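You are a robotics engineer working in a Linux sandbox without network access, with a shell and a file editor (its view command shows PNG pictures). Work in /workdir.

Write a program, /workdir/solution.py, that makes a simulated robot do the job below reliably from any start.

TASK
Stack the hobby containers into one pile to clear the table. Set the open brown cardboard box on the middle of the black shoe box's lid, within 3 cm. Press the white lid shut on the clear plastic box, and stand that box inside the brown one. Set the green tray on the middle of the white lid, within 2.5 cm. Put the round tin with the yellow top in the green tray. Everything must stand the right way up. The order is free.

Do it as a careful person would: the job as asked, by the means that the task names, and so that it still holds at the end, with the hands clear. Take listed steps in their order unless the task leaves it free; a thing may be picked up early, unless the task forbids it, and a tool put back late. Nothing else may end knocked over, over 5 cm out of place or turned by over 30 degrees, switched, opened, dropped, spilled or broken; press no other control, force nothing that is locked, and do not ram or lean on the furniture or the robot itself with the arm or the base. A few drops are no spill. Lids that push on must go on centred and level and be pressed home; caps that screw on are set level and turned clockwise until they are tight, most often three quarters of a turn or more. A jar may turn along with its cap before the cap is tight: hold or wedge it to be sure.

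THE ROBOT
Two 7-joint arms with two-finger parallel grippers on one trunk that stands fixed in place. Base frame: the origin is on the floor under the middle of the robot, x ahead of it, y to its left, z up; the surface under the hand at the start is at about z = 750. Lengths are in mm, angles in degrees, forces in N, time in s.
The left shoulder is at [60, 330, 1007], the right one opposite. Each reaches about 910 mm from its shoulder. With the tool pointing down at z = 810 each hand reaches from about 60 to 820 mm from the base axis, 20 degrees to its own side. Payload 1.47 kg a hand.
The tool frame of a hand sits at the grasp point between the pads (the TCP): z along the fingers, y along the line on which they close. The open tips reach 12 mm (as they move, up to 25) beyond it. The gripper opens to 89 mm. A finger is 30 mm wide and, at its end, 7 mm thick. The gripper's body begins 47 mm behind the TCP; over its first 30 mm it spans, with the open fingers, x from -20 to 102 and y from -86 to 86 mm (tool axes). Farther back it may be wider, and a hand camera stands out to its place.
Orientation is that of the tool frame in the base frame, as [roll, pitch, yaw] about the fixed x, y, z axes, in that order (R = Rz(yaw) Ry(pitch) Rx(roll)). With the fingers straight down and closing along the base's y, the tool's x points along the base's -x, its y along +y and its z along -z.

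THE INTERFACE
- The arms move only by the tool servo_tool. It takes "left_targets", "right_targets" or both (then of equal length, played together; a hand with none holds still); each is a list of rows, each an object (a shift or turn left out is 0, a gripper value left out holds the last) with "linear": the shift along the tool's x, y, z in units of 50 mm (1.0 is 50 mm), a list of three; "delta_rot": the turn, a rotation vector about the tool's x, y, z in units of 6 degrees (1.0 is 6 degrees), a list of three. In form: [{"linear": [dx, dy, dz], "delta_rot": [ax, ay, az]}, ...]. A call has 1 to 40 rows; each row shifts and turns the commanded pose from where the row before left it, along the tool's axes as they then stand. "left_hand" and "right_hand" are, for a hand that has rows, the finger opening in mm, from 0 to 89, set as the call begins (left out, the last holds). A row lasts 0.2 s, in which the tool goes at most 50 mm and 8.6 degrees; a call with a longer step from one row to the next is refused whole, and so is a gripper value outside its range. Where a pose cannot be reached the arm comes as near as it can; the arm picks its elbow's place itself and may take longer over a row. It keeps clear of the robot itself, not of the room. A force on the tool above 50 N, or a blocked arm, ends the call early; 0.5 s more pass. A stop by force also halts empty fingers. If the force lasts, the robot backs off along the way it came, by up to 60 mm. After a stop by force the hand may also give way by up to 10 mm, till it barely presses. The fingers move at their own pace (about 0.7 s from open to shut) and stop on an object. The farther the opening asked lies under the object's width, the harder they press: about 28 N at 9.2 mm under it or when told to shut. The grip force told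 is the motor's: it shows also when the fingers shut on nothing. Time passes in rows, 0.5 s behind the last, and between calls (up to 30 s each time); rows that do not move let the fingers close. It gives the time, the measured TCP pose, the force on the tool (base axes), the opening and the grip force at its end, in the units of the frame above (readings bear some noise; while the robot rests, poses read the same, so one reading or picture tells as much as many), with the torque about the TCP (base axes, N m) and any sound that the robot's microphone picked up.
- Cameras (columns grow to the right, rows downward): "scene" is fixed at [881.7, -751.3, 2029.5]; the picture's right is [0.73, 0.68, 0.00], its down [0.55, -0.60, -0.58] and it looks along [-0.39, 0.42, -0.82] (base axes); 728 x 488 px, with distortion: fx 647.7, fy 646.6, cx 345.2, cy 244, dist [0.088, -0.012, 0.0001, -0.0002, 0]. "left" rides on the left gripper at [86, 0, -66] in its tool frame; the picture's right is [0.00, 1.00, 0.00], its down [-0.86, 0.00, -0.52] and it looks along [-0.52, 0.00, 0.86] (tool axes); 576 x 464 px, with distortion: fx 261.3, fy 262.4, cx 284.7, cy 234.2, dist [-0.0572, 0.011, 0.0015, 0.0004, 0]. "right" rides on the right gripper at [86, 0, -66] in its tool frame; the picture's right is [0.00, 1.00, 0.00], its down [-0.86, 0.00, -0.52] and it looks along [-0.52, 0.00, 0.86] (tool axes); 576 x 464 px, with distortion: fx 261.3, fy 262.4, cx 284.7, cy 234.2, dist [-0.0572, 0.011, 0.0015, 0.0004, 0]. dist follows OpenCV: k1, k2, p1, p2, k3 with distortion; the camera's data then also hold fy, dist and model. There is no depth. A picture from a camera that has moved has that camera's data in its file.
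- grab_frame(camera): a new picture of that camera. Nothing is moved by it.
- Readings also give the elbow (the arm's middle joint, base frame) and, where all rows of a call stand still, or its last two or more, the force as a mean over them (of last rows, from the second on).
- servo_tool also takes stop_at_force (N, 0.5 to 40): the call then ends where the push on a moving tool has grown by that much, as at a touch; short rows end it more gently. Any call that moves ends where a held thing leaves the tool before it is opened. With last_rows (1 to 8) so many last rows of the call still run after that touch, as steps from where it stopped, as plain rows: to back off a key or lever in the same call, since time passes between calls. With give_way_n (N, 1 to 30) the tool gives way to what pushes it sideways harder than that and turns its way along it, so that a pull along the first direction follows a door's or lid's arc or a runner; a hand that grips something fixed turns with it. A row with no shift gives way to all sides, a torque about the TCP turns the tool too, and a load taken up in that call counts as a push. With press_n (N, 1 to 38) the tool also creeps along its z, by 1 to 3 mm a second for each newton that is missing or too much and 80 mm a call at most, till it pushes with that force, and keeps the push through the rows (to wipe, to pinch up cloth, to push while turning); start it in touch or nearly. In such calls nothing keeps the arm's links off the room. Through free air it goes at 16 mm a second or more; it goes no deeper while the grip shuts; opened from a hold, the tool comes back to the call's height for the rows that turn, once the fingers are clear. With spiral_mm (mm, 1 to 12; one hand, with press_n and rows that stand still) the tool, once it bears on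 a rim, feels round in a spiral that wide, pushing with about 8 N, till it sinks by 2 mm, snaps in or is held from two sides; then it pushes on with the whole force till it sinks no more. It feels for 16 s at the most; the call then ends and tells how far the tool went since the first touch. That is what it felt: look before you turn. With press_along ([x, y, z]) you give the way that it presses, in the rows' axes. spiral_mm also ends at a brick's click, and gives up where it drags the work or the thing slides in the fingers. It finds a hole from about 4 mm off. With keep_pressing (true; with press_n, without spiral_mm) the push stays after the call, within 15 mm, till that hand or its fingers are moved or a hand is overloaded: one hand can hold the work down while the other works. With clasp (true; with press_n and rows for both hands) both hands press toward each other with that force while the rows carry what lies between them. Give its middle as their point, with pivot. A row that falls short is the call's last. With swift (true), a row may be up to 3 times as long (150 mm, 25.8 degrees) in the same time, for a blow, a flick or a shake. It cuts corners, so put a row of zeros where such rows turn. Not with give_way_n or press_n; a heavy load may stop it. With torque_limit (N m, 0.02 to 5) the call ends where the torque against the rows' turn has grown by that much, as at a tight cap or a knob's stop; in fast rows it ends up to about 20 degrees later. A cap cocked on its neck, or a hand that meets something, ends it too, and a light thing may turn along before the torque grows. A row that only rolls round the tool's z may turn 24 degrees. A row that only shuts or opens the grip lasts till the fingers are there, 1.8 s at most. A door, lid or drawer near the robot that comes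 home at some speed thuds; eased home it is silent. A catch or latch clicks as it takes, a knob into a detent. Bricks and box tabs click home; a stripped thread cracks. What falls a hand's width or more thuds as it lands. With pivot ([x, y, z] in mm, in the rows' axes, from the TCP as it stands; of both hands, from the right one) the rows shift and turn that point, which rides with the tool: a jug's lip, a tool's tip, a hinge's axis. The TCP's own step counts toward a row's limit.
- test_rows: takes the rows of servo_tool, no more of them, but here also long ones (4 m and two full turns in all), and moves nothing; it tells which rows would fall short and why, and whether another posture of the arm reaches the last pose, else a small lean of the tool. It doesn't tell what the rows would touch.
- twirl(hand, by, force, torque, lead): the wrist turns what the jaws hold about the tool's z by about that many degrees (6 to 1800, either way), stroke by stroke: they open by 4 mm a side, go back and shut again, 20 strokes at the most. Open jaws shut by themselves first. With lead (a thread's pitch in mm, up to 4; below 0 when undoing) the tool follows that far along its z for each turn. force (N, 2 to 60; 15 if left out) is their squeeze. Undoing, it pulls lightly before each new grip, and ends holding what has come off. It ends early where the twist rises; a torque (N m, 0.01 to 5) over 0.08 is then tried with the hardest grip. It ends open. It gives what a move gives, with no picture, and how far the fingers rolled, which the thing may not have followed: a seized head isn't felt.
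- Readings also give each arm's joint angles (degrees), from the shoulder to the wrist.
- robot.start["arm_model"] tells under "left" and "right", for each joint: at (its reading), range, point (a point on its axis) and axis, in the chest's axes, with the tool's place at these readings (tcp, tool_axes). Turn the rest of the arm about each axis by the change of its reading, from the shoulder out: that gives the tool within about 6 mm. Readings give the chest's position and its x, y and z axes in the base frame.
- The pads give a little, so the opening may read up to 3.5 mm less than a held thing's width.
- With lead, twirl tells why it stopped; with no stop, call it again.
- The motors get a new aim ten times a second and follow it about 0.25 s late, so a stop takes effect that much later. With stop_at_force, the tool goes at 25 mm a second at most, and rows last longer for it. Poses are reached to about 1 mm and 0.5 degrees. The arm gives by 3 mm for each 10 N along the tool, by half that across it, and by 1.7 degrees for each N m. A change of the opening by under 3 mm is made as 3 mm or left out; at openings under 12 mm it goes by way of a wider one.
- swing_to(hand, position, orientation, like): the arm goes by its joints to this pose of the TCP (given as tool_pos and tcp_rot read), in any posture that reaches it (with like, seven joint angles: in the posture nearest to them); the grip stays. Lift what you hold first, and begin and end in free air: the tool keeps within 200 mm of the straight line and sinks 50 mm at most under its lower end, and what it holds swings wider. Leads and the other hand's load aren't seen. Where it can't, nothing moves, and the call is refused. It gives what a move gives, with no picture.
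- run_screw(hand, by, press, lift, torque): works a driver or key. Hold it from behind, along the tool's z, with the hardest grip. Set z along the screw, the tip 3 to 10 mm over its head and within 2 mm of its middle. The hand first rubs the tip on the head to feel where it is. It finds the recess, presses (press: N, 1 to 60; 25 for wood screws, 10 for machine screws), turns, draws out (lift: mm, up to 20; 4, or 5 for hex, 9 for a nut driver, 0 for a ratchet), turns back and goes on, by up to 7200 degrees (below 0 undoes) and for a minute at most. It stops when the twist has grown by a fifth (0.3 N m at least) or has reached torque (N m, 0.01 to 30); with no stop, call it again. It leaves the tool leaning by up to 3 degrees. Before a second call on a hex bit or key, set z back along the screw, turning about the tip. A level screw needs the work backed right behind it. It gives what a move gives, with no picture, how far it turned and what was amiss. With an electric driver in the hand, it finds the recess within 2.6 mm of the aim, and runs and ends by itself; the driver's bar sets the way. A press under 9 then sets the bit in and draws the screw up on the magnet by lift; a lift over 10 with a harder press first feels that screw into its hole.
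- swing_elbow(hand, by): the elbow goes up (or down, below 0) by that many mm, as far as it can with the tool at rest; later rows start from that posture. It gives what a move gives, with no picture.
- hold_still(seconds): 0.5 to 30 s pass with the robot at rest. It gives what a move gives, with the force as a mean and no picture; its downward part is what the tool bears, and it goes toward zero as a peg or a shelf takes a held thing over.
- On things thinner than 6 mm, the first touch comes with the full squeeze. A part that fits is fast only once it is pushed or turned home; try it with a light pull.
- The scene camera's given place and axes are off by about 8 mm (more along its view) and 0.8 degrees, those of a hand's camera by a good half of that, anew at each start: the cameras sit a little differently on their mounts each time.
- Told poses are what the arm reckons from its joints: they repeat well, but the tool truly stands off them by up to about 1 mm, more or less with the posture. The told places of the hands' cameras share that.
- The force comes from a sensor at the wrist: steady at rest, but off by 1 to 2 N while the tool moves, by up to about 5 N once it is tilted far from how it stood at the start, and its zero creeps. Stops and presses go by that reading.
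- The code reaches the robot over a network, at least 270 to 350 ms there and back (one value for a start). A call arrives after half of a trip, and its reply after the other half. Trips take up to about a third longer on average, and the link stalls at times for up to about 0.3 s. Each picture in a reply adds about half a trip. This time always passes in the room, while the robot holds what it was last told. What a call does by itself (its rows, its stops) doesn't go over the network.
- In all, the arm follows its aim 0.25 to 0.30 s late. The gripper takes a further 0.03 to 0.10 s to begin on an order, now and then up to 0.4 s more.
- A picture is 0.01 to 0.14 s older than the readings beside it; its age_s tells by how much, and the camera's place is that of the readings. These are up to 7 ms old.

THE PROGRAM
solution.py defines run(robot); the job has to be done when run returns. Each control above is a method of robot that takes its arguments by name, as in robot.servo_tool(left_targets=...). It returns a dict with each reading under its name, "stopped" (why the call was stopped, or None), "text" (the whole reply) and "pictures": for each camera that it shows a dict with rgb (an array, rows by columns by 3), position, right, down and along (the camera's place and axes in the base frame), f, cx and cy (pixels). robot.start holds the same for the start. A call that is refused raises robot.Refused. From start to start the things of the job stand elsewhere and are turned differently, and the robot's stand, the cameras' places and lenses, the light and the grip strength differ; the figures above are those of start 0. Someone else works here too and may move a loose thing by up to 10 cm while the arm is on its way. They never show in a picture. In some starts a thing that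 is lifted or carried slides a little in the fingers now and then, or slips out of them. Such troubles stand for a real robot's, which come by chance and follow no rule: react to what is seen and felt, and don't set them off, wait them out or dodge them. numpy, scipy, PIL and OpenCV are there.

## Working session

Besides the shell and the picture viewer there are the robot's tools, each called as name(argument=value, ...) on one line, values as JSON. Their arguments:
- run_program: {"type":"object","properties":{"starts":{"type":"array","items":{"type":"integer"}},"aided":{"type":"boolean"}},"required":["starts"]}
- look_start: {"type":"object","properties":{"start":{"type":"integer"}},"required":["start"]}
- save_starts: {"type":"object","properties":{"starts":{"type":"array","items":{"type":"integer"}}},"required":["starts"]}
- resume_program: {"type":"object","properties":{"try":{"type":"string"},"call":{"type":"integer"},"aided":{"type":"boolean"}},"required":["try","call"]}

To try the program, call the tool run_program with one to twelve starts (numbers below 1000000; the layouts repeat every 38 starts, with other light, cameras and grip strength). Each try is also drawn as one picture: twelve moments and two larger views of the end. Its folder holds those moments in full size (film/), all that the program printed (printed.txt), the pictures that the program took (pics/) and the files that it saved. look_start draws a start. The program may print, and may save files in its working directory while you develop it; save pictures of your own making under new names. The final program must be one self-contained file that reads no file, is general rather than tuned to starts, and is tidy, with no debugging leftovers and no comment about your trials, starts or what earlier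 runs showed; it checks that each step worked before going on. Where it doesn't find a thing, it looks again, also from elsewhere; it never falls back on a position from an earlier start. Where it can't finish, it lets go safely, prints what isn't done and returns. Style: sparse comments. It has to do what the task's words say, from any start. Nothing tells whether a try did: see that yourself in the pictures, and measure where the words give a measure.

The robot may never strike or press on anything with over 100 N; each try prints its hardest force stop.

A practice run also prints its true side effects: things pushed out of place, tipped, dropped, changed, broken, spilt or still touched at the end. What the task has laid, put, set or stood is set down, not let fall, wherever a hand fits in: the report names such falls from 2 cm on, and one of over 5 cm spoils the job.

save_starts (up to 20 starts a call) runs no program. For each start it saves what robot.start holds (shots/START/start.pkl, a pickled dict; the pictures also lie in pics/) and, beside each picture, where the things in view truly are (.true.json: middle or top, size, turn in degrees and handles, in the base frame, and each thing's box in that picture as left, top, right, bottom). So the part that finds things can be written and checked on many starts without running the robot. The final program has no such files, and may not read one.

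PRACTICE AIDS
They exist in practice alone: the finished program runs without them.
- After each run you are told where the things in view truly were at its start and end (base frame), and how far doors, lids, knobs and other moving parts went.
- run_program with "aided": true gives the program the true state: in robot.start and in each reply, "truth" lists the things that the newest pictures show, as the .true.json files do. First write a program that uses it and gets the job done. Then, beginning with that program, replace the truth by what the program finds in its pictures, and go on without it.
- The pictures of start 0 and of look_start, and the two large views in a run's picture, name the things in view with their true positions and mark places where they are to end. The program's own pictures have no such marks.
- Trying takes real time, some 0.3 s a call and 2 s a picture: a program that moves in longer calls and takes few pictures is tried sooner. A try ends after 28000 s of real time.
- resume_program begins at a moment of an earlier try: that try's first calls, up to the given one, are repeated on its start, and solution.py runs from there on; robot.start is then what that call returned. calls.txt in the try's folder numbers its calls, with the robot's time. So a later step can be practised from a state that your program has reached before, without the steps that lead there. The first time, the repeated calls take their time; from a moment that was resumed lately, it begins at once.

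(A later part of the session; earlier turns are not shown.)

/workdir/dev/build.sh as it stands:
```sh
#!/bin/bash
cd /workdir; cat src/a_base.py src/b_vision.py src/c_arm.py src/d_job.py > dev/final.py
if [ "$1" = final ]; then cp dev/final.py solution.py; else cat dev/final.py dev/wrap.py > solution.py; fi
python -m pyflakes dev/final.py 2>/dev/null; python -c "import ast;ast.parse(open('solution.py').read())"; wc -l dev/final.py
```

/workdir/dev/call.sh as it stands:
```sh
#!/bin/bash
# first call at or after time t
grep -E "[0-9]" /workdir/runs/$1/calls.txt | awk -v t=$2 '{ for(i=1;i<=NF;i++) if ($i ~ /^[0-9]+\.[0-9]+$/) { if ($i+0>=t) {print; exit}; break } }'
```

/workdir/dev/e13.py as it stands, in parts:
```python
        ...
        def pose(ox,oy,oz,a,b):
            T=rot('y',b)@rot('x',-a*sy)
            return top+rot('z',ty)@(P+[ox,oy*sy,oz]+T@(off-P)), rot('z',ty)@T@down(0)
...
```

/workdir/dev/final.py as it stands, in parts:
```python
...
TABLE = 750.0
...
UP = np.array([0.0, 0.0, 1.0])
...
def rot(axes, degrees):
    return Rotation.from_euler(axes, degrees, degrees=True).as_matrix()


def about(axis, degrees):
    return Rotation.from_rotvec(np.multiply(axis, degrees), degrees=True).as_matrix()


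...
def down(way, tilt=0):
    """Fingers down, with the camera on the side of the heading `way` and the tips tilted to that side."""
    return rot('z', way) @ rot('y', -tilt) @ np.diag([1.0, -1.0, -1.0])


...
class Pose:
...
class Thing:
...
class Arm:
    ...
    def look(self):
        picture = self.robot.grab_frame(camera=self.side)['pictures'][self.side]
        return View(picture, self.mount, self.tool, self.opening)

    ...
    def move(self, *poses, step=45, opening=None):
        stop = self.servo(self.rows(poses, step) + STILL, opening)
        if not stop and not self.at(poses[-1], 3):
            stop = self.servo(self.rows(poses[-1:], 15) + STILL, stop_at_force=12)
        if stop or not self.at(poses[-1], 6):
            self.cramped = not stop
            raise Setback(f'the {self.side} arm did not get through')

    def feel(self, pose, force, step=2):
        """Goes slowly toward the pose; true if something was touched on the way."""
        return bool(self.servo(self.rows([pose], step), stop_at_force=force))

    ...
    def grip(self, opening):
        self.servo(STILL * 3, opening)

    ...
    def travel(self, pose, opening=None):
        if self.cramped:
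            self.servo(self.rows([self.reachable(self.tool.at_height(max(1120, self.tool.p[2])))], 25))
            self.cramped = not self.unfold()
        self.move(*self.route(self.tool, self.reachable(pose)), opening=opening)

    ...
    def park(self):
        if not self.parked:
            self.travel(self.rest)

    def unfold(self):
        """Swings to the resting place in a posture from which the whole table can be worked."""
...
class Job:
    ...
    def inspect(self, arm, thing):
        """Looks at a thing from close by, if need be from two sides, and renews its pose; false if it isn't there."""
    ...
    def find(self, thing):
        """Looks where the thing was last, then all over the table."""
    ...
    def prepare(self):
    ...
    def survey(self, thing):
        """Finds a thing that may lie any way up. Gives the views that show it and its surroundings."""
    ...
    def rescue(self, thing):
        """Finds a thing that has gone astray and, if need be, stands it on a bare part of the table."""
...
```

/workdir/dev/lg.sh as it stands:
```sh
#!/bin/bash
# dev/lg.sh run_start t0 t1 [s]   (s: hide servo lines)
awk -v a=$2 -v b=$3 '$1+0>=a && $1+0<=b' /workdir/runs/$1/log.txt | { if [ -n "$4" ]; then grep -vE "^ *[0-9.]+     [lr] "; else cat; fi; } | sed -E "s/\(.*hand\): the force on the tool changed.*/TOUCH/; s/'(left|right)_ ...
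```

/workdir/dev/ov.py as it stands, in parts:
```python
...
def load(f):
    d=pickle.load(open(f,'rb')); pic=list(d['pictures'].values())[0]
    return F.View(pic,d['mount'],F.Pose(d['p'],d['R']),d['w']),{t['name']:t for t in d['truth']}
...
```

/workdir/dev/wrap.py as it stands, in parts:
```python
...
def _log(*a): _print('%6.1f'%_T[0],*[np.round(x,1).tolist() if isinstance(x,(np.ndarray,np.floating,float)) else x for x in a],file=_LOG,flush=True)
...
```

```bash
cd /workdir && dev/lg.sh 041_start3 150 1300 s | grep -E "SAY|OPTION|SURVEY|LETGO|PLAN" | cut -c1-200; for t in 453 730 998; do dev/call.sh 041_start3 $t; done; cat > solution.py <<'E'
def run(robot):
    robot.hold_still(seconds=1.0)
E
```

```text
 155.2 LETGO
 161.7 PLAN white lid right [0.0, -42.5, 38.0] head -89.8 tilt 0.0
 181.6 SAY Trying again: the white lid slipped out.
 185.5 LETGO
 208.9 SURVEY white lid misses 0 [457.4, -177.4, 754.6] y92.0 t3.5 ERR [-1.1, -0.5, 0.1] 0.0 (true t3)
 219.7 PLAN white lid right [0.0, -42.5, 38.0] head -87.9 tilt 0.0
 243.9 SAY Trying again: the white lid slipped out.
 247.9 LETGO
 276.9 SURVEY white lid misses 0 [470.9, 206.0, 765.0] y-12.8 t16.5 ERR [-1.0, -1.7, 0.2] 0.2 (true t16)
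 296.8 OPTION left 3 lean 16.5 cost 253.2 land 0.0 lean 0.0 [358.8, 456.8, 788.0] z 1013.5
 303.6 SAY Trying again: the white lid is not free to be gripped.
 307.3 LETGO
 332.7 SURVEY white lid misses 1 [470.2, 201.5, 781.3] y-12.7 t163.4 ERR [-1.2, -1.3, 0.1] 0.3 (true t16)
 352.5 OPTION left 35 lean 39.5 cost 0.0 land 70.2 lean 53.8 [362.1, 333.3, 803.6] z 1003.6
 364.7 SAY Trying again: the white lid is not free to be gripped.
 368.3 LETGO
 392.5 SURVEY white lid misses 2 [471.3, 206.4, 764.3] y-12.8 t13.4 ERR [-0.6, -1.7, -0.4] 0.2 (true t13)
 412.4 OPTION right 2 lean 13.4 cost 37.5 land 0.0 lean 0.0 [353.2, -431.2, 788.0] z 1036.1
 452.7 LETGO
 476.8 SURVEY white lid misses 0 [390.7, -412.7, 754.8] y120.4 t3.5 ERR [1.8, -0.4, 0.3] 0.4 (true t3)
 489.2 PLAN white lid right [0.0, 42.5, 38.0] head -59.7 tilt 0.0
 513.0 SAY Trying again: the white lid slipped out.
 516.9 LETGO
 545.5 SURVEY white lid misses 0 [404.2, 97.2, 910.6] y-2.8 t51.7 ERR [0.4, 1.2, 0.9] 0.2 (true t51)
 565.8 OPTION left 6 lean 51.7 cost 0 land 0.0 lean 0.0 [385.0, 352.5, 788.0] z 1067.5
 579.0 SAY Trying again: the white lid is not between the fingers.
 582.9 LETGO
 610.0 SURVEY white lid misses 1 [401.2, 107.7, 919.7] y-3.1 t132.3 ERR [1.1, 1.6, 0.0] -0.1 (true t47)
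 631.4 OPTION left 41 lean 8.3 cost 0.0 land 70.2 lean 53.8 [326.2, 461.1, 803.6] z 1040.6
 641.7 SAY Trying again: the white lid is not between the fingers.
 645.7 LETGO
 673.9 SURVEY white lid misses 2 [400.5, 95.2, 907.9] y-3.1 t47.6 ERR [1.1, 1.6, -0.3] -0.1 (true t47)
 695.1 OPTION left 66 lean 42.4 cost 45.3 land 26.3 lean 63.7 [391.8, 512.2, 800.4] z 1049.1
 726.1 LETGO
 752.8 SURVEY white lid misses 0 [376.7, 535.9, 755.5] y31.6 t3.1 ERR [1.2, 0.7, 1.0] 0.6 (true t3)
 768.8 PLAN white lid left [0.0, -42.5, 38.0] head 31.6 tilt 0.0
 788.8 SAY Trying again: the white lid slipped out.
 792.6 LETGO
 817.8 SURVEY white lid misses 0 [392.3, 406.6, 755.4] y22.0 t3.1 ERR [0.7, 1.3, 0.9] 0.0 (true t3)
 834.5 PLAN white lid left [0.0, -42.5, 38.0] head 22.0 tilt 0.0
 851.8 SAY Trying again: the white lid slipped out.
 855.8 LETGO
 881.3 SURVEY white lid misses 0 [394.2, 436.1, 755.6] y-155.6 t3.1 ERR [0.7, 0.8, 1.1] 0.4 (true t3)
 898.0 PLAN white lid left [0.0, -42.5, 38.0] head 24.4 tilt 0.0
 916.6 SAY Trying again: the white lid slipped out.
 920.4 LETGO
 945.9 SURVEY white lid misses 0 [314.0, 580.0, 770.8] y-143.8 t178.1 ERR [28.6, -24.3, -33.7] 6.2 (true t157)
 964.8 OPTION left 17 lean 54.1 cost 2.0 land 70.2 lean 53.8 [311.2, 391.1, 803.6] z 878.6
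 998.1 LETGO
1026.5 SURVEY white lid misses 0 [379.1, 363.5, 756.0] y-19.2 t3.6 ERR [0.9, 1.6, 1.5] -0.2 (true t3)
1042.9 PLAN white lid left [0.0, -42.5, 38.0] head -19.2 tilt 0.0
1060.6 SAY Trying again: the white lid slipped out.
1065.0 LETGO
1090.5 SURVEY white lid misses 0 [379.2, 329.2, 755.7] y163.6 t3.2 ERR [0.7, 1.9, 1.2] -0.4 (true t3)
1107.8 PLAN white lid left [0.0, -42.5, 38.0] head -16.4 tilt 0.0
1143.8 LETGO
1196.1 PLAN green tray right [0.0, 43.5, 29.0] head -0.0 tilt 0.0
1202.0 SAY Trying again: the green tray has been moved.
1205.4 LETGO
1213.0 PLAN green tray right [-0.0, -43.5, 29.0] head -1.0 tilt 0.0
1246.0 LETGO
1260.9 PLAN round tin left [0.0, 0.0, 20.5] head 60.5 tilt 0.0
1295.5 LETGO
1298.0 SAY The pile is complete.
203 455.8 s servo_tool
314 730.8 s servo_tool
436 998.1 s servo_tool
```

resume_program(try="041_start3", call=316)

```text
start 3: the program ran to its end; ended at 737 s after 1 calls; force stops 0; side effects: none; picture: runs/043_start3/film.png
truly, at the start (base frame, mm): kit box middle [332.0, 478.0, 768.0], turned 73.0 degrees; box lid middle [390.0, 50.0, 852.0], turned 0.0 degrees; lidded parts box middle [424.0, -516.0, 780.0], turned -44.0 degrees; kit box top [332.0, 478.0, 751.0], turned 73.0 degrees; parts tray middle [654.0, -208.0, 758.0], turned 0.0 degrees; lid middle [460.0, -180.0, 763.0], turned -90.0 degrees; tin of beeswax middle [499.0, 236.0, 762.0], turned 71.0 degrees; parts tray top [654.0, -208.0, 751.0], turned 0.0 degrees; shoe box middle [390.0, 50.0, 808.0], turned 0.0 degrees; front bumper middle [593.0, 27.0, 751.0], turned -12.0 degrees; rear bumper middle [617.0, 60.0, 751.0], turned -49.0 degrees; side panel middle [685.0, 140.0, 807.0], turned 18.0 degrees; hub disc middle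 [636.0, 83.0, 751.0], turned -25.0 degrees; plywood sheet middle [675.0, -335.0, 751.0], turned -8.0 degrees; hub disc middle [644.0, 22.0, 751.0], turned -132.0 degrees; windscreen frame middle [685.0, 168.0, 789.0], turned 108.0 degrees
truly, at the end (base frame, mm): kit box middle [394.0, 47.0, 888.0], turned 90.0 degrees; box lid middle [390.0, 48.0, 852.0], turned 0.0 degrees; lidded parts box middle [394.0, 42.0, 902.0], turned -2.0 degrees; kit box top [394.0, 47.0, 871.0], turned 90.0 degrees; parts tray middle [654.0, -208.0, 758.0], turned 0.0 degrees; lid middle [377.0, 537.0, 763.0], turned -149.0 degrees; tin of beeswax middle [499.0, 236.0, 762.0], turned 71.0 degrees; parts tray top [654.0, -208.0, 751.0], turned 0.0 degrees; display base middle [605.0, -555.0, 756.0], turned -90.0 degrees
```

resume_program(try="041_start3", call=442)

```text
start 3: the program ran to its end; ended at 983 s after 1 calls; force stops 3, the hardest at 74 N; side effects: food box tipped; picture: runs/044_start3/film.png
truly, at the start (base frame, mm): kit box middle [332.0, 478.0, 768.0], turned 73.0 degrees; box lid middle [390.0, 50.0, 852.0], turned 0.0 degrees; lidded parts box middle [424.0, -516.0, 780.0], turned -44.0 degrees; kit box top [332.0, 478.0, 751.0], turned 73.0 degrees; parts tray middle [654.0, -208.0, 758.0], turned 0.0 degrees; lid middle [460.0, -180.0, 763.0], turned -90.0 degrees; tin of beeswax middle [499.0, 236.0, 762.0], turned 71.0 degrees; parts tray top [654.0, -208.0, 751.0], turned 0.0 degrees; shoe box middle [390.0, 50.0, 808.0], turned 0.0 degrees; front bumper middle [593.0, 27.0, 751.0], turned -12.0 degrees; rear bumper middle [617.0, 60.0, 751.0], turned -49.0 degrees; side panel middle [685.0, 140.0, 807.0], turned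 18.0 degrees; hub disc middle [636.0, 83.0, 751.0], turned -25.0 degrees; plywood sheet middle [675.0, -335.0, 751.0], turned -8.0 degrees; hub disc middle [644.0, 22.0, 751.0], turned -132.0 degrees; windscreen frame middle [685.0, 168.0, 789.0], turned 108.0 degrees
truly, at the end (base frame, mm): kit box middle [397.0, 44.0, 887.0], turned 90.0 degrees; box lid middle [393.0, 45.0, 852.0], turned 0.0 degrees; lidded parts box middle [390.0, 76.0, 912.0], turned -4.0 degrees; kit box top [397.0, 44.0, 871.0], turned 90.0 degrees; parts tray middle [654.0, -208.0, 758.0], turned 0.0 degrees; lid middle [220.0, -309.0, 758.0], turned 56.0 degrees; tin of beeswax middle [499.0, 236.0, 762.0], turned 71.0 degrees; parts tray top [654.0, -208.0, 751.0], turned 0.0 degrees
```

```bash
cd /workdir && ls runs/042_start3 runs/044_start3; wc -l runs/04[1234]_start3/calls.txt; head -5 runs/044_start3/calls.txt; for r in 041 042 044; do sed -n '312,322p' runs/${r}_start3/calls.txt | tr '\n' ';'; echo; done; dev/lg.sh 041_start3 895 1145 | cut -c1-170
```

```text
runs/042_start3:
calls.txt
film
film.png
printed.txt
solution.py

runs/044_start3:
calls.txt
film
film.png
pics
printed.txt
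solution.py
  582 runs/041_start3/calls.txt
  506 runs/042_start3/calls.txt
  317 runs/043_start3/calls.txt
  443 runs/044_start3/calls.txt
 1848 total
1 3.3 s swing_to
2 6.8 s swing_to
3 10.1 s servo_tool
4 10.5 s grab_frame
5 14.1 s servo_tool
312 724.0 s servo_tool;313 726.1 s servo_tool;314 730.8 s servo_tool;315 731.1 s grab_frame;316 734.6 s servo_tool;317 734.9 s grab_frame;318 738.4 s servo_tool;319 738.7 s grab_frame;320 744.0 s servo_tool;321 744.3 s grab_frame;322 748.4 s servo_tool;
312 724.0 s servo_tool;313 726.1 s servo_tool;314 730.8 s servo_tool;315 731.1 s grab_frame;316 734.6 s servo_tool;317 734.9 s grab_frame;318 738.4 s servo_tool;319 738.7 s grab_frame;320 744.0 s servo_tool;321 744.3 s grab_frame;322 748.4 s servo_tool;
312 724.0 s servo_tool;313 726.1 s servo_tool;314 730.8 s servo_tool;315 731.1 s grab_frame;316 734.6 s servo_tool;317 734.9 s grab_frame;318 738.4 s servo_tool;319 738.7 s grab_frame;320 744.0 s servo_tool;321 744.3 s grab_frame;322 748.4 s servo_tool;
 895.7 r 13 [341.9, -450.8, 1097.9] [-179.6, -0.2, 0.2] F [0.5, -0.3, -0.2] w 20.1 
 898.0 l 7 [396.9, 436.9, 939.8] [179.7, -0.2, 17.6] F [0.6, 0.0, -0.5] w 20.1 
 898.0 SEE 130 inspect white lid 0.99 [394.3, 436.5, 754.2] y-155.6 t2.8 ERR [0.3, 0.6, -0.3] 0.4 (true t3)
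 898.0 PLAN white lid left [0.0, -42.5, 38.0] head 24.4 tilt 0.0
 901.0 l 8 {h: 26.0} [367.5, 470.6, 959.8] [-179.9, -2.6, 24.4] F [0.9, -0.1, -0.8] w 25.8 
 901.0 SEE 131 confirm white lid 1.00 [393.8, 436.3, 754.2] y-155.7 t2.5 ERR [0.9, 0.6, -0.3] 0.3 (true t3)
 903.7 l 6 [374.3, 473.9, 812.4] [-179.9, -2.6, 24.4] F [0.9, -0.3, -0.5] w 25.8 
 903.7 SEE 132 confirm white lid 0.99 [394.4, 436.6, 754.1] y-155.7 t2.8 ERR [0.3, 0.5, -0.4] 0.3 (true t3)
 905.5 l 2 [374.3, 474.1, 811.1] [179.6, -2.8, 24.4] F [0.8, 0.1, -0.7] w 25.8 
 907.0 l 3 {'saf': 3} [374.9, 474.8, 802.0] [179.6, -2.8, 24.4] F [0.9, 0.0, -0.5] w 25.8 
 909.1 l 9 {'saf': 2} [375.0, 475.3, 793.1] [179.6, -2.9, 23.9] F [0.9, -0.1, -0.2] w 25.8 row 6 TOUCH
 911.5 l 4 {'press_n': 3, h: 0.0} [375.3, 475.1, 792.8] [-179.9, -2.9, 23.9] F [-0.27, -0.17, 2.82] w 12.2 
 911.5 TRACK 133 take white lid 0.94 [395.3, 436.8, 754.6] y-156.1 t3.1 ERR [0.3, 0.3, -0.9] -0.1 (true t3)
 913.7 l 4 [375.9, 475.0, 804.4] [-179.9, -3.0, 23.9] F [0.7, 0.1, -0.7] w 12.2 
 916.6 l 10 [374.7, 475.9, 1025.2] [-180.0, -3.0, 23.8] F [0.8, 0.0, -0.6] w 0.0 row 10 (left hand): the held thing left the tool; the commanded ['heard: thud']
 916.6 SAY Trying again: the white lid slipped out.
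 918.3 l 3 {h: 20.0} [374.6, 475.9, 1025.0] [-180.0, -3.0, 23.8] F [0.86, -0.06, -0.5] w 20.1 
 920.4 l 6 [370.8, 474.5, 1100.0] [-180.0, -3.0, 23.9] F [1.0, -0.2, -0.6] w 20.1 
 920.4 LETGO
 923.9 l 13 [428.7, 331.7, 1169.9] [179.9, 0.2, -72.3] F [0.9, -0.1, -0.6] w 20.1 
 927.7 l 12 [499.2, 472.3, 1170.3] [179.9, -0.1, 18.1] F [0.8, -0.3, -0.5] w 20.1 
 931.5 l 12 [361.6, 542.7, 1169.8] [179.9, 0.1, 107.3] F [0.6, -0.1, -0.4] w 20.1 
 931.5 SEARCH 134 white lid 0.87 [314.1, 578.1, 757.9] y-144.4 t3.9 ERR [29.6, -23.4, -29.6] 5.6 (true t157)
 937.1 l 8 [310.3, 579.3, 1009.7] [180.0, 0.0, 154.7] F [0.7, 0.3, -0.4] w 20.1 
 941.5 l 15 [315.7, 580.6, 1009.8] [-179.9, 0.1, 44.3] F [0.7, 0.0, -0.6] w 20.1 
 945.9 l 15 [314.9, 576.1, 1009.4] [-179.9, -0.1, -65.7] F [0.6, -0.1, -0.3] w 20.1 
 945.9 SEARCH 137 white lid 0.90 [313.9, 579.5, 758.3] y-143.1 t8.6 ERR [28.8, -25.4, -29.3] 6.9 (true t157)
 945.9 FOLLOW 138 sightings clear box 0.79 [389.6, 7.6, 871.5] y179.4 t0.0 ERR [-3.2, -34.6, 0.0] 1.4 (true t0)
 945.9 SURVEY white lid misses 0 [314.0, 580.0, 770.8] y-143.8 t178.1 ERR [28.6, -24.3, -33.7] 6.2 (true t157)
 953.8 l 21 [480.6, 479.4, 1199.3] [-179.7, -0.1, 90.0] F [0.6, 0.2, -0.6] w 20.1 
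 957.6 l 12 [339.9, 450.4, 1100.2] [179.9, -0.2, -0.1] F [0.7, 0.0, -0.7] w 20.1 
 960.9 r 12 [479.4, -479.0, 1199.8] [-179.8, -0.1, -90.0] F [0.2, -0.6, -0.2] w 20.1 
 964.8 r 12 [339.7, -449.9, 1101.3] [-180.0, 0.1, 0.2] F [0.2, 0.1, -0.2] w 20.1 
 964.8 OPTION left 17 lean 54.1 cost 2.0 land 70.2 lean 53.8 [311.2, 391.1, 803.6] z 878.6
 964.8 CAN True
 972.3 l 28 {h: 28.0} [289.0, 471.1, 831.2] [-179.9, -54.2, 126.4] F [0.3, -1.1, -1.1] w 28.1 
 973.6 l 2 [290.5, 471.2, 831.7] [-179.9, -54.1, 125.9] F [0.4, -1.2, -1.2] w 28.1 
 978.3 l 19 {'saf': 3} [253.0, 520.8, 786.6] [-179.8, -54.1, 126.0] F [0.4, -1.4, -1.5] w 28.1 
 980.1 l 3 {h: 0.0} [253.6, 520.5, 786.7] [-179.9, -54.1, 126.2] F [0.43, -1.0, -1.28] w 2.7 
 981.8 l 4 [253.6, 520.8, 798.4] [-179.8, -54.1, 126.1] F [0.3, -0.8, -1.6] w 2.7 
 984.1 l 7 [254.2, 518.9, 878.9] [-179.8, -54.1, 126.2] F [0.5, -0.9, -1.8] w 2.7 
 989.8 l 24 [310.5, 391.2, 848.2] [-179.6, 53.6, 60.5] F [-0.3, 0.6, -0.4] w 2.7 
 994.3 l 24 {'saf': 2} [310.4, 391.3, 801.6] [179.6, 53.8, 59.8] F [-0.6, 0.7, 0.4] w 2.7 row 18 TOUCH
 996.0 l 3 {h: 28.0} [310.4, 391.3, 801.6] [179.6, 53.8, 59.8] F [-0.53, 0.82, -0.2] w 28.1 
 998.1 l 6 [340.7, 443.0, 846.1] [179.6, 53.8, 59.8] F [-0.6, 0.9, -0.1] w 28.1 
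 998.1 LETGO
1005.2 l 31 [375.1, 223.1, 1170.2] [179.9, 0.0, -89.8] F [0.4, 0.2, -0.6] w 28.1 
1009.0 l 12 [482.9, 334.7, 1169.4] [-179.9, 0.1, 1.0] F [0.5, 0.4, -0.5] w 28.1 
1012.8 l 12 [374.0, 443.7, 1169.7] [179.9, -0.1, 90.2] F [0.6, 0.2, -0.3] w 28.1 
1012.8 SEARCH 142 white lid 1.00 [378.4, 362.3, 757.0] y161.6 t3.9 ERR [1.0, 2.7, 2.5] 0.6 (true t3)
1017.6 l 6 [376.4, 365.6, 1010.2] [-179.9, 0.2, 115.8] F [0.3, 0.2, -0.4] w 28.1 
1022.0 l 15 [381.8, 363.0, 1011.1] [180.0, 0.1, 6.1] F [0.4, 0.1, -0.2] w 28.1 
1026.5 l 15 [378.0, 359.6, 1009.5] [180.0, 0.1, -104.0] F [0.6, 0.2, -0.5] w 28.1 
1026.5 SEARCH 145 white lid 1.00 [379.0, 363.0, 756.9] y-19.1 t6.0 ERR [0.8, 1.5, 2.3] -0.1 (true t3)
1026.5 FOLLOW 146 sightings clear box 0.00 NONE
1026.5 SURVEY white lid misses 0 [379.1, 363.5, 756.0] y-19.2 t3.6 ERR [0.9, 1.6, 1.5] -0.2 (true t3)
1033.5 l 15 [339.9, 449.8, 1099.9] [-179.9, -0.2, -0.1] F [0.5, -0.2, -0.4] w 28.1 
1036.9 r 12 [390.3, 7.5, 1093.0] [179.9, -0.2, 45.5] F [0.2, -0.5, -0.1] w 20.1 
1036.9 FOLLOW 148 inspect clear box 1.00 [392.2, 42.1, 871.5] y177.7 t0.0 ERR [-1.8, 0.0, 0.0] -0.3 (true t0)
1040.8 r 12 [341.3, -450.6, 1099.6] [-179.9, 0.0, 0.0] F [0.3, -0.1, -0.2] w 20.1 
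1042.9 l 6 [380.1, 363.7, 939.7] [180.0, 0.1, 6.0] F [0.3, 0.1, -0.5] w 28.1 
1042.9 SEE 149 inspect white lid 1.00 [379.0, 363.8, 754.0] y-19.2 t2.8 ERR [1.0, 1.5, -0.6] -0.2 (true t3)
1042.9 PLAN white lid left [0.0, -42.5, 38.0] head -19.2 tilt 0.0
1046.4 l 10 {h: 26.0} [383.5, 406.0, 958.9] [-179.6, -2.7, -19.3] F [0.4, 0.3, -0.3] w 24.7 
1046.4 SEE 150 confirm white lid 1.00 [379.0, 364.0, 754.1] y160.9 t2.6 ERR [1.0, 1.4, -0.4] -0.1 (true t3)
1049.0 l 6 [390.4, 405.2, 813.2] [-179.6, -2.7, -19.2] F [0.2, 0.1, -0.2] w 24.7 
1049.0 SEE 151 confirm white lid 0.98 [379.8, 364.1, 754.0] y160.8 t3.1 ERR [0.4, 0.9, -0.5] -0.2 (true t3)
1050.8 l 2 [391.2, 404.9, 813.0] [-179.8, -3.2, -19.2] F [0.5, 0.0, -0.3] w 24.7 
1052.3 l 3 {'saf': 3} [391.4, 405.2, 801.4] [179.8, -3.0, -19.2] F [0.4, 0.1, 0.0] w 24.7 
1054.5 l 9 {'saf': 2} [390.9, 405.0, 793.3] [-179.8, -3.1, -19.2] F [0.0, 0.1, 1.0] w 24.7 row 6 TOUCH
1056.7 l 4 {'press_n': 3, h: 0.0} [391.4, 405.4, 793.2] [-179.9, -3.2, -19.2] F [-0.9, 0.11, 3.63] w 12.2 
1056.7 TRACK 152 take white lid 0.94 [380.2, 363.4, 754.6] y160.6 t3.0 ERR [0.0, 0.5, -0.9] -0.4 (true t4)
1059.0 l 4 [391.4, 404.4, 804.4] [-179.8, -3.1, -19.2] F [0.8, -0.2, -0.6] w 12.2 
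1060.6 l 10 [391.1, 405.8, 909.4] [-179.7, -3.3, -19.2] F [0.5, 0.0, -0.3] w 0.0 row 5 (left hand): the held thing left the tool; the commanded p 
1060.6 SAY Trying again: the white lid slipped out.
1062.9 l 3 {h: 20.0} [391.1, 405.8, 909.4] [-179.8, -3.1, -19.2] F [0.46, 0.05, -0.29] w 20.1 
1065.0 l 6 [387.4, 406.6, 984.6] [-179.8, -3.2, -19.2] F [0.6, 0.0, -0.4] w 20.1 
1065.0 LETGO
1068.2 l 12 [390.2, 253.9, 1170.0] [-179.8, 0.2, -84.1] F [0.0, -0.2, 0.0] w 20.1 
1072.2 l 12 [490.1, 376.4, 1169.2] [-180.0, 0.0, 6.3] F [0.5, -0.3, -0.4] w 20.1 
1076.0 l 12 [368.1, 472.9, 1170.4] [179.9, 0.2, 95.9] F [0.4, -0.1, -0.4] w 20.1 
1076.0 SEARCH 153 white lid 1.00 [379.2, 329.1, 759.7] y-16.3 t4.4 ERR [0.7, 2.5, 5.1] -0.3 (true t3)
1081.7 l 7 [377.3, 331.6, 1009.3] [-179.7, 0.1, 109.9] F [0.3, -0.2, -0.3] w 20.1 
1086.1 l 15 [381.9, 329.1, 1010.8] [-179.8, -0.1, -0.3] F [0.4, -0.1, -0.2] w 20.1 
1090.5 l 15 [377.5, 325.7, 1009.6] [179.9, -0.1, -110.3] F [0.5, 0.0, -0.2] w 20.1 
1090.5 SEARCH 156 white lid 1.00 [378.7, 329.1, 757.5] y163.6 t4.0 ERR [1.3, 2.1, 3.0] -0.4 (true t3)
1090.5 FOLLOW 157 sightings clear box 0.62 [387.9, 33.8, 871.5] y178.7 t0.0 ERR [-5.8, -8.4, 0.0] 0.7 (true t0)
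1090.5 SURVEY white lid misses 0 [379.2, 329.2, 755.7] y163.6 t3.2 ERR [0.7, 1.9, 1.2] -0.4 (true t3)
1097.9 l 16 [339.2, 450.0, 1100.4] [-179.9, -0.3, 0.1] F [0.4, 0.1, -0.3] w 20.1 
1101.2 r 12 [387.0, 34.6, 1092.1] [179.9, 0.1, 48.1] F [-0.3, -0.7, 0.0] w 20.1 
1101.2 FOLLOW 159 inspect clear box 1.00 [392.5, 42.0, 871.5] y177.7 t0.0 ERR [-1.5, -0.1, 0.0] -0.3 (true t0)
1105.3 r 12 [339.8, -450.6, 1099.5] [-180.0, 0.1, -0.1] F [0.4, -0.4, 0.0] w 20.1 
1107.8 l 8 [381.8, 329.1, 939.0] [179.8, 0.3, 0.1] F [0.4, -0.1, -0.1] w 20.1 
1107.8 SEE 160 inspect white lid 0.99 [378.9, 329.5, 753.8] y163.6 t2.6 ERR [1.0, 1.7, -0.7] -0.4 (true t3)
1107.8 PLAN white lid left [0.0, -42.5, 38.0] head -16.4 tilt 0.0
1111.0 l 9 {h: 26.0} [381.6, 372.1, 959.4] [-179.7, -2.6, -16.5] F [0.7, 0.0, -0.2] w 25.8 
1111.0 SEE 161 confirm white lid 1.00 [379.2, 329.8, 753.9] y163.6 t2.5 ERR [0.8, 1.5, -0.6] -0.4 (true t3)
1113.7 l 6 [389.2, 371.8, 812.0] [-179.7, -2.6, -16.5] F [0.5, -0.3, -0.4] w 25.8 
1113.7 SEE 162 confirm white lid 0.99 [379.8, 329.8, 754.2] y163.7 t3.1 ERR [0.3, 1.2, -0.3] -0.3 (true t3)
1115.5 l 2 [388.9, 370.6, 812.1] [-179.7, -2.7, -16.5] F [0.4, 0.1, -0.3] w 25.8 
1117.0 l 3 {'saf': 3} [389.0, 371.8, 801.7] [-179.4, -3.3, -16.0] F [0.6, 0.1, -0.4] w 25.8 
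1119.2 l 9 {'saf': 2} [389.4, 371.1, 793.0] [-180.0, -3.1, -16.5] F [0.1, 0.3, 0.7] w 25.8 row 7 TOUCH
1121.5 l 4 {'press_n': 3, h: 0.0} [389.9, 371.1, 792.9] [-180.0, -3.3, -16.5] F [-0.49, 0.33, 3.26] w 12.2 
1121.5 TRACK 163 take white lid 0.93 [379.7, 328.6, 755.5] y163.3 t3.0 ERR [0.6, 0.4, -0.0] 0.3 (true t4)
1123.8 l 4 [389.2, 370.8, 804.4] [-180.0, -3.4, -16.5] F [0.5, -0.2, -0.8] w 12.2 
1126.8 l 10 [390.8, 371.2, 1024.4] [-180.0, -3.4, -16.5] F [0.5, 0.0, -0.6] w 12.2 
1130.5 l 14 [395.4, 4.0, 1024.0] [-179.2, -0.4, -2.1] F [0.4, 0.1, -1.0] w 12.2 
1130.5 TRACK 164 put white lid 0.95 [394.3, -39.8, 985.6] y177.7 t0.9 ERR [-0.4, 0.6, -0.9] -0.3 (true t1)
1130.5 FOLLOW 164 put clear box 0.91 [392.8, 40.2, 871.5] y177.4 t0.0 ERR [-1.1, -1.8, 0.0] -0.6 (true t0)
1133.6 l 8 [397.1, 87.1, 1023.8] [-178.6, -0.4, -2.1] F [0.5, -0.5, -1.0] w 12.2 
1135.8 l 7 {'saf': 4} [397.3, 87.3, 991.9] [-178.1, -0.6, -2.1] F [0.3, 0.3, -0.9] w 12.2 
1138.7 l 17 {'saf': 1} [397.7, 87.2, 976.7] [-178.1, -0.6, -2.6] F [0.1, 0.1, -0.6] w 12.2 row 10 TOUCH
1140.5 l 9 {'saf': 2} [397.4, 87.3, 972.1] [-178.3, -0.5, -2.5] F [0.3, 0.1, -0.8] w 12.2 row 5 TOUCH
1142.2 l 3 {h: 20.0} [397.7, 87.1, 972.4] [-178.4, -0.6, -2.5] F [0.38, 0.06, -0.55] w 20.1 
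1143.8 l 4 [396.9, 86.2, 1009.3] [-178.4, -0.6, -2.5] F [0.2, 0.3, -0.4] w 20.1 
1143.8 LETGO
```

resume_program(try="042_start3", call=484)

```text
start 3: the program ran to its end; ended at 1080 s after 1 calls; force stops 0; side effects: food box tipped; picture: runs/045_start3/film.png
truly, at the start (base frame, mm): kit box middle [332.0, 478.0, 768.0], turned 73.0 degrees; box lid middle [390.0, 50.0, 852.0], turned 0.0 degrees; lidded parts box middle [424.0, -516.0, 780.0], turned -44.0 degrees; kit box top [332.0, 478.0, 751.0], turned 73.0 degrees; parts tray middle [654.0, -208.0, 758.0], turned 0.0 degrees; lid middle [460.0, -180.0, 763.0], turned -90.0 degrees; tin of beeswax middle [499.0, 236.0, 762.0], turned 71.0 degrees; parts tray top [654.0, -208.0, 751.0], turned 0.0 degrees; shoe box middle [390.0, 50.0, 808.0], turned 0.0 degrees; front bumper middle [593.0, 27.0, 751.0], turned -12.0 degrees; rear bumper middle [617.0, 60.0, 751.0], turned -49.0 degrees; side panel middle [685.0, 140.0, 807.0], turned 18.0 degrees; hub disc middle [636.0, 83.0, 751.0], turned -25.0 degrees; plywood sheet middle [675.0, -335.0, 751.0], turned -8.0 degrees; hub disc middle [644.0, 22.0, 751.0], turned -132.0 degrees; windscreen frame middle [685.0, 168.0, 789.0], turned 108.0 degrees
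truly, at the end (base frame, mm): kit box middle [397.0, 44.0, 887.0], turned 90.0 degrees; box lid middle [393.0, 45.0, 852.0], turned 0.0 degrees; lidded parts box middle [390.0, 76.0, 912.0], turned -4.0 degrees; kit box top [397.0, 44.0, 871.0], turned 90.0 degrees; parts tray middle [654.0, -208.0, 758.0], turned 0.0 degrees; lid middle [220.0, -309.0, 758.0], turned 56.0 degrees; tin of beeswax middle [499.0, 236.0, 762.0], turned 71.0 degrees; parts tray top [654.0, -208.0, 751.0], turned 0.0 degrees
```

```bash
cd /workdir && for r in runs/03[6-9]_* runs/04[01]_*; do [ -f $r/log.txt ] || continue; n=$(grep -c "white lid slipped" $r/log.txt); f=$(awk '/OPTION/{o=$0} /SAY Trying/{o=""} /LETGO/{if(o!=""){match(o,/land [0-9.]+/); printf "%s;", substr(o,RSTART,RLENGTH); o=""}}' $r/log.txt); s=$(grep -c "slipped" $r/log.txt); [ $s -gt 0 ] && echo "$r lidslips=$n all=$s $f"; done; cat runs/041_start3/printed.txt | tail -20
```

```text
runs/039_start26 lidslips=3 all=3 land 0.0;
runs/039_start32 lidslips=0 all=1 
runs/039_start36 lidslips=1 all=4 
runs/040_start100 lidslips=0 all=2 
runs/040_start104 lidslips=0 all=1 
runs/040_start107 lidslips=2 all=2 land 0.0;
runs/040_start108 lidslips=1 all=2 
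runs/040_start110 lidslips=0 all=1 
runs/040_start26 lidslips=0 all=3 land 0.0;
runs/041_start0 lidslips=1 all=1 
runs/041_start10 lidslips=0 all=1 
runs/041_start107 lidslips=1 all=1 land 0.0;
runs/041_start17 lidslips=5 all=7 land 70.2;land 74.3;land 70.2;land 74.3;land 74.3;land 70.2;land 0.0;
runs/041_start22 lidslips=6 all=7 
runs/041_start3 lidslips=7 all=7 land 0.0;land 26.3;land 70.2;
runs/041_start36 lidslips=3 all=8 land 70.2;
Trying again: the white lid slipped out.
Trying again: the white lid slipped out.
Trying again: the white lid is not free to be gripped.
Trying again: the white lid is not free to be gripped.
Trying again: the white lid slipped out.
Trying again: the white lid is not between the fingers.
Trying again: the white lid is not between the fingers.
Trying again: the white lid slipped out.
Trying again: the white lid slipped out.
Trying again: the white lid slipped out.
Trying again: the white lid slipped out.
Trying again: the green tray has been moved.
The pile is complete.
```

View /workdir/runs/045_start3/film.png

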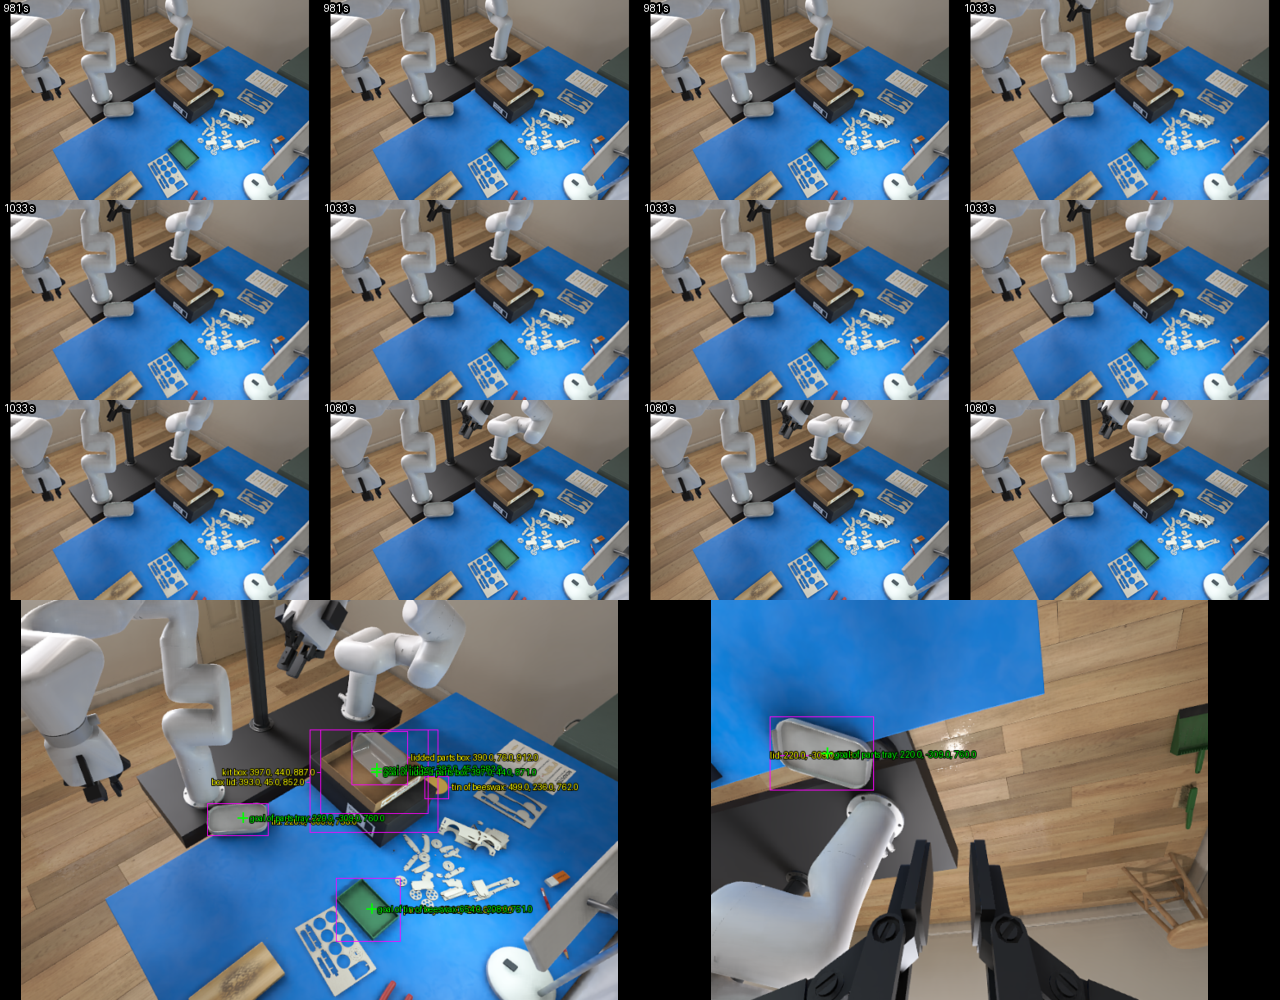

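```bash
cd /workdir && cat dev/e24.py; cat dev/res.py; cat dev/ed.py; python - <<'E'
import json,glob
f=sorted(glob.glob('shots/1/pics/*scene*.true.json')+glob.glob('shots/1/*scene*.true.json'))
print(f)
for t in json.load(open(f[0])) if isinstance(json.load(open(f[0])),list) else json.load(open(f[0]))['things']:
    if 'tray' in t['name'] or t['name'] in('lid','kit box'): print(t)
E
```

```text
# ======== harness: drop things on the way, then let the program cope
import time as _time
_rng=np.random.default_rng(int(_time.time()*1000)%2**31)
_P=dict(box=0.15,tub=0.5,lid=0.7,tray=0.3,tin=0.8)
_done=set(); _carry=Job.carry
def _dropcarry(job,arm,end):
    t=arm.load; n=[k for k in _P if getattr(job,k) is t][0]
    if n in _done or _sys._getframe(1).f_code.co_name!='put': return _carry(job,arm,end)
    _done.add(n)
    if _rng.random()>_P[n]: return _carry(job,arm,end)
    start=arm.reachable(arm.tool.at_height(end.p[2])); arm.move(arm.tool+12*UP,step=4); arm.move(start,step=25)
    way=arm.between(start,end,20); arm.move(way[int(len(way)*_rng.uniform(0.2,0.999))],step=30)
    ang=_rng.uniform(10,55)*(np.sign(arm.held.p[1]) if t is not job.tin else _rng.choice([-1,1]))
    if t in (job.box,job.tub): ang*=0.6
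    lift=abs(np.sin(np.radians(ang)))*t.half[1]*(1.2 if t is not job.tin else 0.8)
    arm.move(arm.tool+lift*UP); arm.move(Pose(arm.tool.p,arm.tool.R@rot('x',ang)))
    arm.unload(); arm.grip(min(89,arm.opening+12)); arm.servo(STILL*5)
    arm.move(Pose(arm.tool.p+40*UP,down(heading(arm.tool.R))),opening=89)
    raise t.setback('was DROPPED')
Job.carry=_dropcarry
"""res.py RUN_START time 'pile,names' [only_thing]: builds a solution.py that resumes the job with the next thing astray."""
import sys,re,subprocess
run,T,pile=sys.argv[1],float(sys.argv[2]),[n for n in sys.argv[3].split(',') if n]; only=sys.argv[4] if len(sys.argv)>4 else None
L=open(f'/workdir/runs/{run}/log.txt').read()
M={m[0]:eval(m[1]) for m in re.findall(r'CAL (\w+) (\[.*?\])',L)}
P={m[1]:(eval(m[2]),float(m[3])) for m in re.findall(r'([\d.]+) (?:SEE|FOLLOW) \d+ \w+ ([a-z ]+) [\d.]+ (\[.*?\]) y(\S+)',L) if float(m[0])<=T}
subprocess.run('/workdir/dev/build.sh'); subprocess.run(['/workdir/dev/call.sh',run,str(T)])
open('/workdir/solution.py','a').write(f'''
def _job(robot):
    st=robot.start
    if 'arm_model' not in st: st['arm_model']={{s:{{'point':[[60,g*330,0]]}} for s,g in (('left',1),('right',-1))}}
    job=Job(robot); job.right.mount[:],job.left.mount[:]={M['right']},{M['left']}
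    _log('CAL right',{M['right']}); _log('CAL left',{M['left']})
    for a in job.arms: a.grip(89); a.cramped=True; a.park()
    for t in job.things:
        if t.name in {P}: p,y={P}[t.name]; t.pose=Pose(p,rot('z',y)); _log('SEE 0 old',t.name,'1.00',_err(t,t.pose))
    job.pile=[job.shoe]+[getattr(job,n) for n in {pile}]
    for t in job.pile[1:]: t.placed=True
    if {only!r}:
        t=getattr(job,{only!r}); t.astray=True; t.pose=t.pose or Pose([500,0,750])
        for k in range(6):
            try: job.rescue(t)
            except Setback as e: print('Trying again',e); job.recover()
            if not t.astray: break
        return
    job.things[len(job.pile)].astray=True; job.disturbed=True; job.STEPS=16
    try: job.work(); print('complete')
    except Unfinished as e: print('Stopped',e)
    job.clear_hands()
_run=_job
''')
A,B,C,D=('/workdir/src/%s.py'%n for n in ('a_base','b_vision','c_arm','d_job'))
W='/workdir/dev/wrap.py'
def sub(f,a,b,n=1):
    s=open(f).read(); assert s.count(a)==n,(f,a,s.count(a)); open(f,'w').write(s.replace(a,b))
def between(f,a,b,new):
    s=open(f).read(); i=s.index(a); j=s.index(b,i) if b else len(s); open(f,'w').write(s[:i]+new+s[j:])
['shots/1/pics/000_scene.true.json']
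{'name': 'kit box', 'centre': [398.0, 286.0, 768.0], 'size': [200.0, 215.0, 36.0], 'yaw': -22.0, 'tilt': 0, 'foot_top_z': [750.0, 786.0], 'box': [386, 335, 568, 498]}
{'name': 'kit box', 'top': [398.0, 286.0, 751.0], 'size': [192.0, 206.0], 'yaw': -22.0}
{'name': 'parts tray', 'centre': [764.0, -228.0, 758.0], 'size': [130.0, 90.0, 16.0], 'yaw': 0.0, 'tilt': 0, 'foot_top_z': [750.0, 766.0], 'box': [56, 330, 155, 412]}
{'name': 'lid', 'centre': [510.0, -230.0, 763.0], 'size': [170.0, 98.0, 17.0], 'yaw': -90.0, 'tilt': 3, 'foot_top_z': [750.0, 777.0], 'box': [182, 259, 259, 320]}
{'name': 'parts tray', 'top': [764.0, -228.0, 751.0], 'size': [124.0, 84.0], 'yaw': 0.0}
```

```bash
cd /workdir && cat > dev/e25.py <<'E'

# ======== harness: turn the tray over, then look at it
def _flip(job):
    tray=job.tray; old=Thing.landing
    def landing(grasp):
        if abs(grasp.pose.lean-45)>1 or abs(grasp.pose.R[0,1])<0.9: return None
        axis=np.cross(grasp.pose.R[:,2],-UP); axis/=np.linalg.norm(axis); R=about(axis,104)
        return Pose((TABLE-(tray.body@R[2]).min())*UP-R@(8*UP)*[1,1,0],R)
    tray.landing=landing; tray.astray=True; tray.misses=2
    job.rescue(tray); del tray.landing
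def _job(robot):
    job=Job(robot)
    for a in (job.right,job.left): a.unfold()
    job.prepare(); job.find(job.tray); _flip(job)
    job.survey(job.tray)
    job.right.park(); job.right.look()
_run=_job
E
dev/build.sh; cat dev/e25.py >> solution.py
```

```text
1412 dev/final.py
```

run_program(starts=[1], aided=true)

```text
start 1: the program ran to its end; ended at 191 s after 83 calls; force stops 0; side effects: parts tray was dropped, not set down; picture: runs/046_start1/film.png
truly, at the start (base frame, mm): kit box middle [398.0, 286.0, 768.0], turned -22.0 degrees; box lid middle [440.0, 0.0, 852.0], turned 0.0 degrees; lidded parts box middle [365.0, -487.0, 780.0], turned -36.0 degrees; kit box top [398.0, 286.0, 751.0], turned -22.0 degrees; parts tray middle [764.0, -228.0, 758.0], turned 0.0 degrees; lid middle [510.0, -230.0, 763.0], turned -90.0 degrees; tin of beeswax middle [593.0, 167.0, 762.0], turned 99.0 degrees; parts tray top [764.0, -228.0, 751.0], turned 0.0 degrees; shoe box middle [440.0, 0.0, 808.0], turned 0.0 degrees; front bumper middle [643.0, -23.0, 751.0], turned -12.0 degrees; side panel middle [735.0, 90.0, 807.0], turned 18.0 degrees; rear bumper middle [667.0, 10.0, 751.0], turned -49.0 degrees; hub disc middle [686.0, 33.0, 751.0], turned -25.0 degrees; windscreen frame middle [735.0, 119.0, 789.0], turned 108.0 degrees; dashboard middle [716.0, 41.0, 751.0], turned -109.0 degrees; hub disc middle [694.0, -28.0, 751.0], turned -132.0 degrees
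truly, at the end (base frame, mm): kit box middle [398.0, 286.0, 768.0], turned -22.0 degrees; box lid middle [440.0, 0.0, 852.0], turned 0.0 degrees; lidded parts box middle [365.0, -487.0, 780.0], turned -36.0 degrees; kit box top [398.0, 286.0, 751.0], turned -22.0 degrees; parts tray middle [495.0, -461.0, 758.0], turned -34.0 degrees; lid middle [510.0, -230.0, 763.0], turned -89.0 degrees; tin of beeswax middle [593.0, 167.0, 762.0], turned 99.0 degrees; parts tray top [495.0, -461.0, 751.0], turned -34.0 degrees
```

```bash
cd /workdir && dev/lg.sh 046_start1 0 1000 s | grep -E "CAL|OPTION|SURVEY|SAY|CRASH|LETGO"; ls runs/046_start1 | tail -22; tail -3 runs/046_start1/calls.txt
```

```text
 29.6 CAL right [6.28, -2.5, -4.92, -0.53, -0.05, -0.16] [366.1, -487.2, 750.0] y143.9 t0.0 ERR [1.0, 0.5, 0.5] -0.1 (true t0)
 56.4 CAL left [-4.48, 2.77, -9.0, -0.12, 0.35, 0.33] [399.0, 286.2, 750.0] y157.6 t0.0 ERR [0.8, 0.5, -0.0] -0.4 (true t0)
 106.2 SURVEY green tray misses 2 [764.8, -227.7, 748.7] y0.2 t1.2 ERR [0.9, 0.4, -1.3] 0.2 (true t0)
 126.1 OPTION right 22 lean 43.9 cost 45 land 104.0 lean 59.0 [521.2, -351.7, 800.6] z 850.6
 126.1 OPTION right 18 lean 46.1 cost 45 land 104.0 lean 59.0 [488.3, -474.7, 800.6] z 850.6
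 126.1 OPTION right 22 lean 43.9 cost 45 land 104.0 lean 59.0 [488.3, -365.3, 800.6] z 875.6
 157.1 LETGO
 184.3 SURVEY green tray misses 0 [496.0, -462.0, 749.3] y-33.7 t1.6 ERR [1.3, -0.1, -0.7] 0.3 (true t0)
s010_calibrate.pkl
s011_calibrate.pkl
s012_inspect.pkl
s013_prepare.pkl
s014_prepare.pkl
s015_inspect.pkl
s016_sightings.pkl
s017_sightings.pkl
s018_sightings.pkl
s019_sightings.pkl
s020_sightings.pkl
s021_sightings.pkl
s022_rescue.pkl
s023_rescue.pkl
s024_sightings.pkl
s025_sightings.pkl
s026_sightings.pkl
s027_sightings.pkl
s028_sightings.pkl
s029_sightings.pkl
s030__job.pkl
solution.py
81 184.7 s grab_frame
82 190.6 s servo_tool
83 190.9 s grab_frame
```

```bash
cd /workdir && cat > dev/base.py <<'E'

def _setup(robot, mounts):
    st=robot.start
    if 'arm_model' not in st: st['arm_model']={s:{'point':[[60,g*330,0]]} for s,g in (('left',1),('right',-1))}
    job=Job(robot); job.right.mount[:],job.left.mount[:]=mounts
    return job
E
cat > dev/e26.py <<'E'
def _job(robot):
    job=_setup(robot,([6.28, -2.5, -4.92, -0.53, -0.05, -0.16],[-4.48, 2.77, -9.0, -0.12, 0.35, 0.33]))
    arm,tray=job.right,job.tray
    tray.pose=Pose([496,-462,750],rot('z',-33.7)); arm.grip(89)
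    job.inspect(arm,tray)
    T=tray.pose
    def tool(y,depth,roll):
        # the tip on the +y side at y, that deep below the top
        R=rot('x',-roll)@down(0)
        return T@Pose(np.array([0,y,16-depth])-R@[0,-44.5,12.2],R)
    p=tool(45+6,4,4); _log('tips',p@[0,-44.5,12.2],p@[0,44.5,12.2])
    arm.travel(p+40*UP,89); arm.move(p+15*UP); arm.feel(p,3)
    arm.look()
    arm.move(tool(45-5,4,4),step=3)
    arm.look()
    arm.feel(tool(45-5,5,0),30,step=1)
    arm.look()
    arm.feel(tool(45-5,12,0),30,step=1)
    arm.look()
    arm.grip(70)
    arm.move(arm.tool+40*UP,step=10)
    arm.look()
_run=_job
E
dev/build.sh; cat dev/base.py dev/e26.py >> solution.py
```

```text
1412 dev/final.py
```

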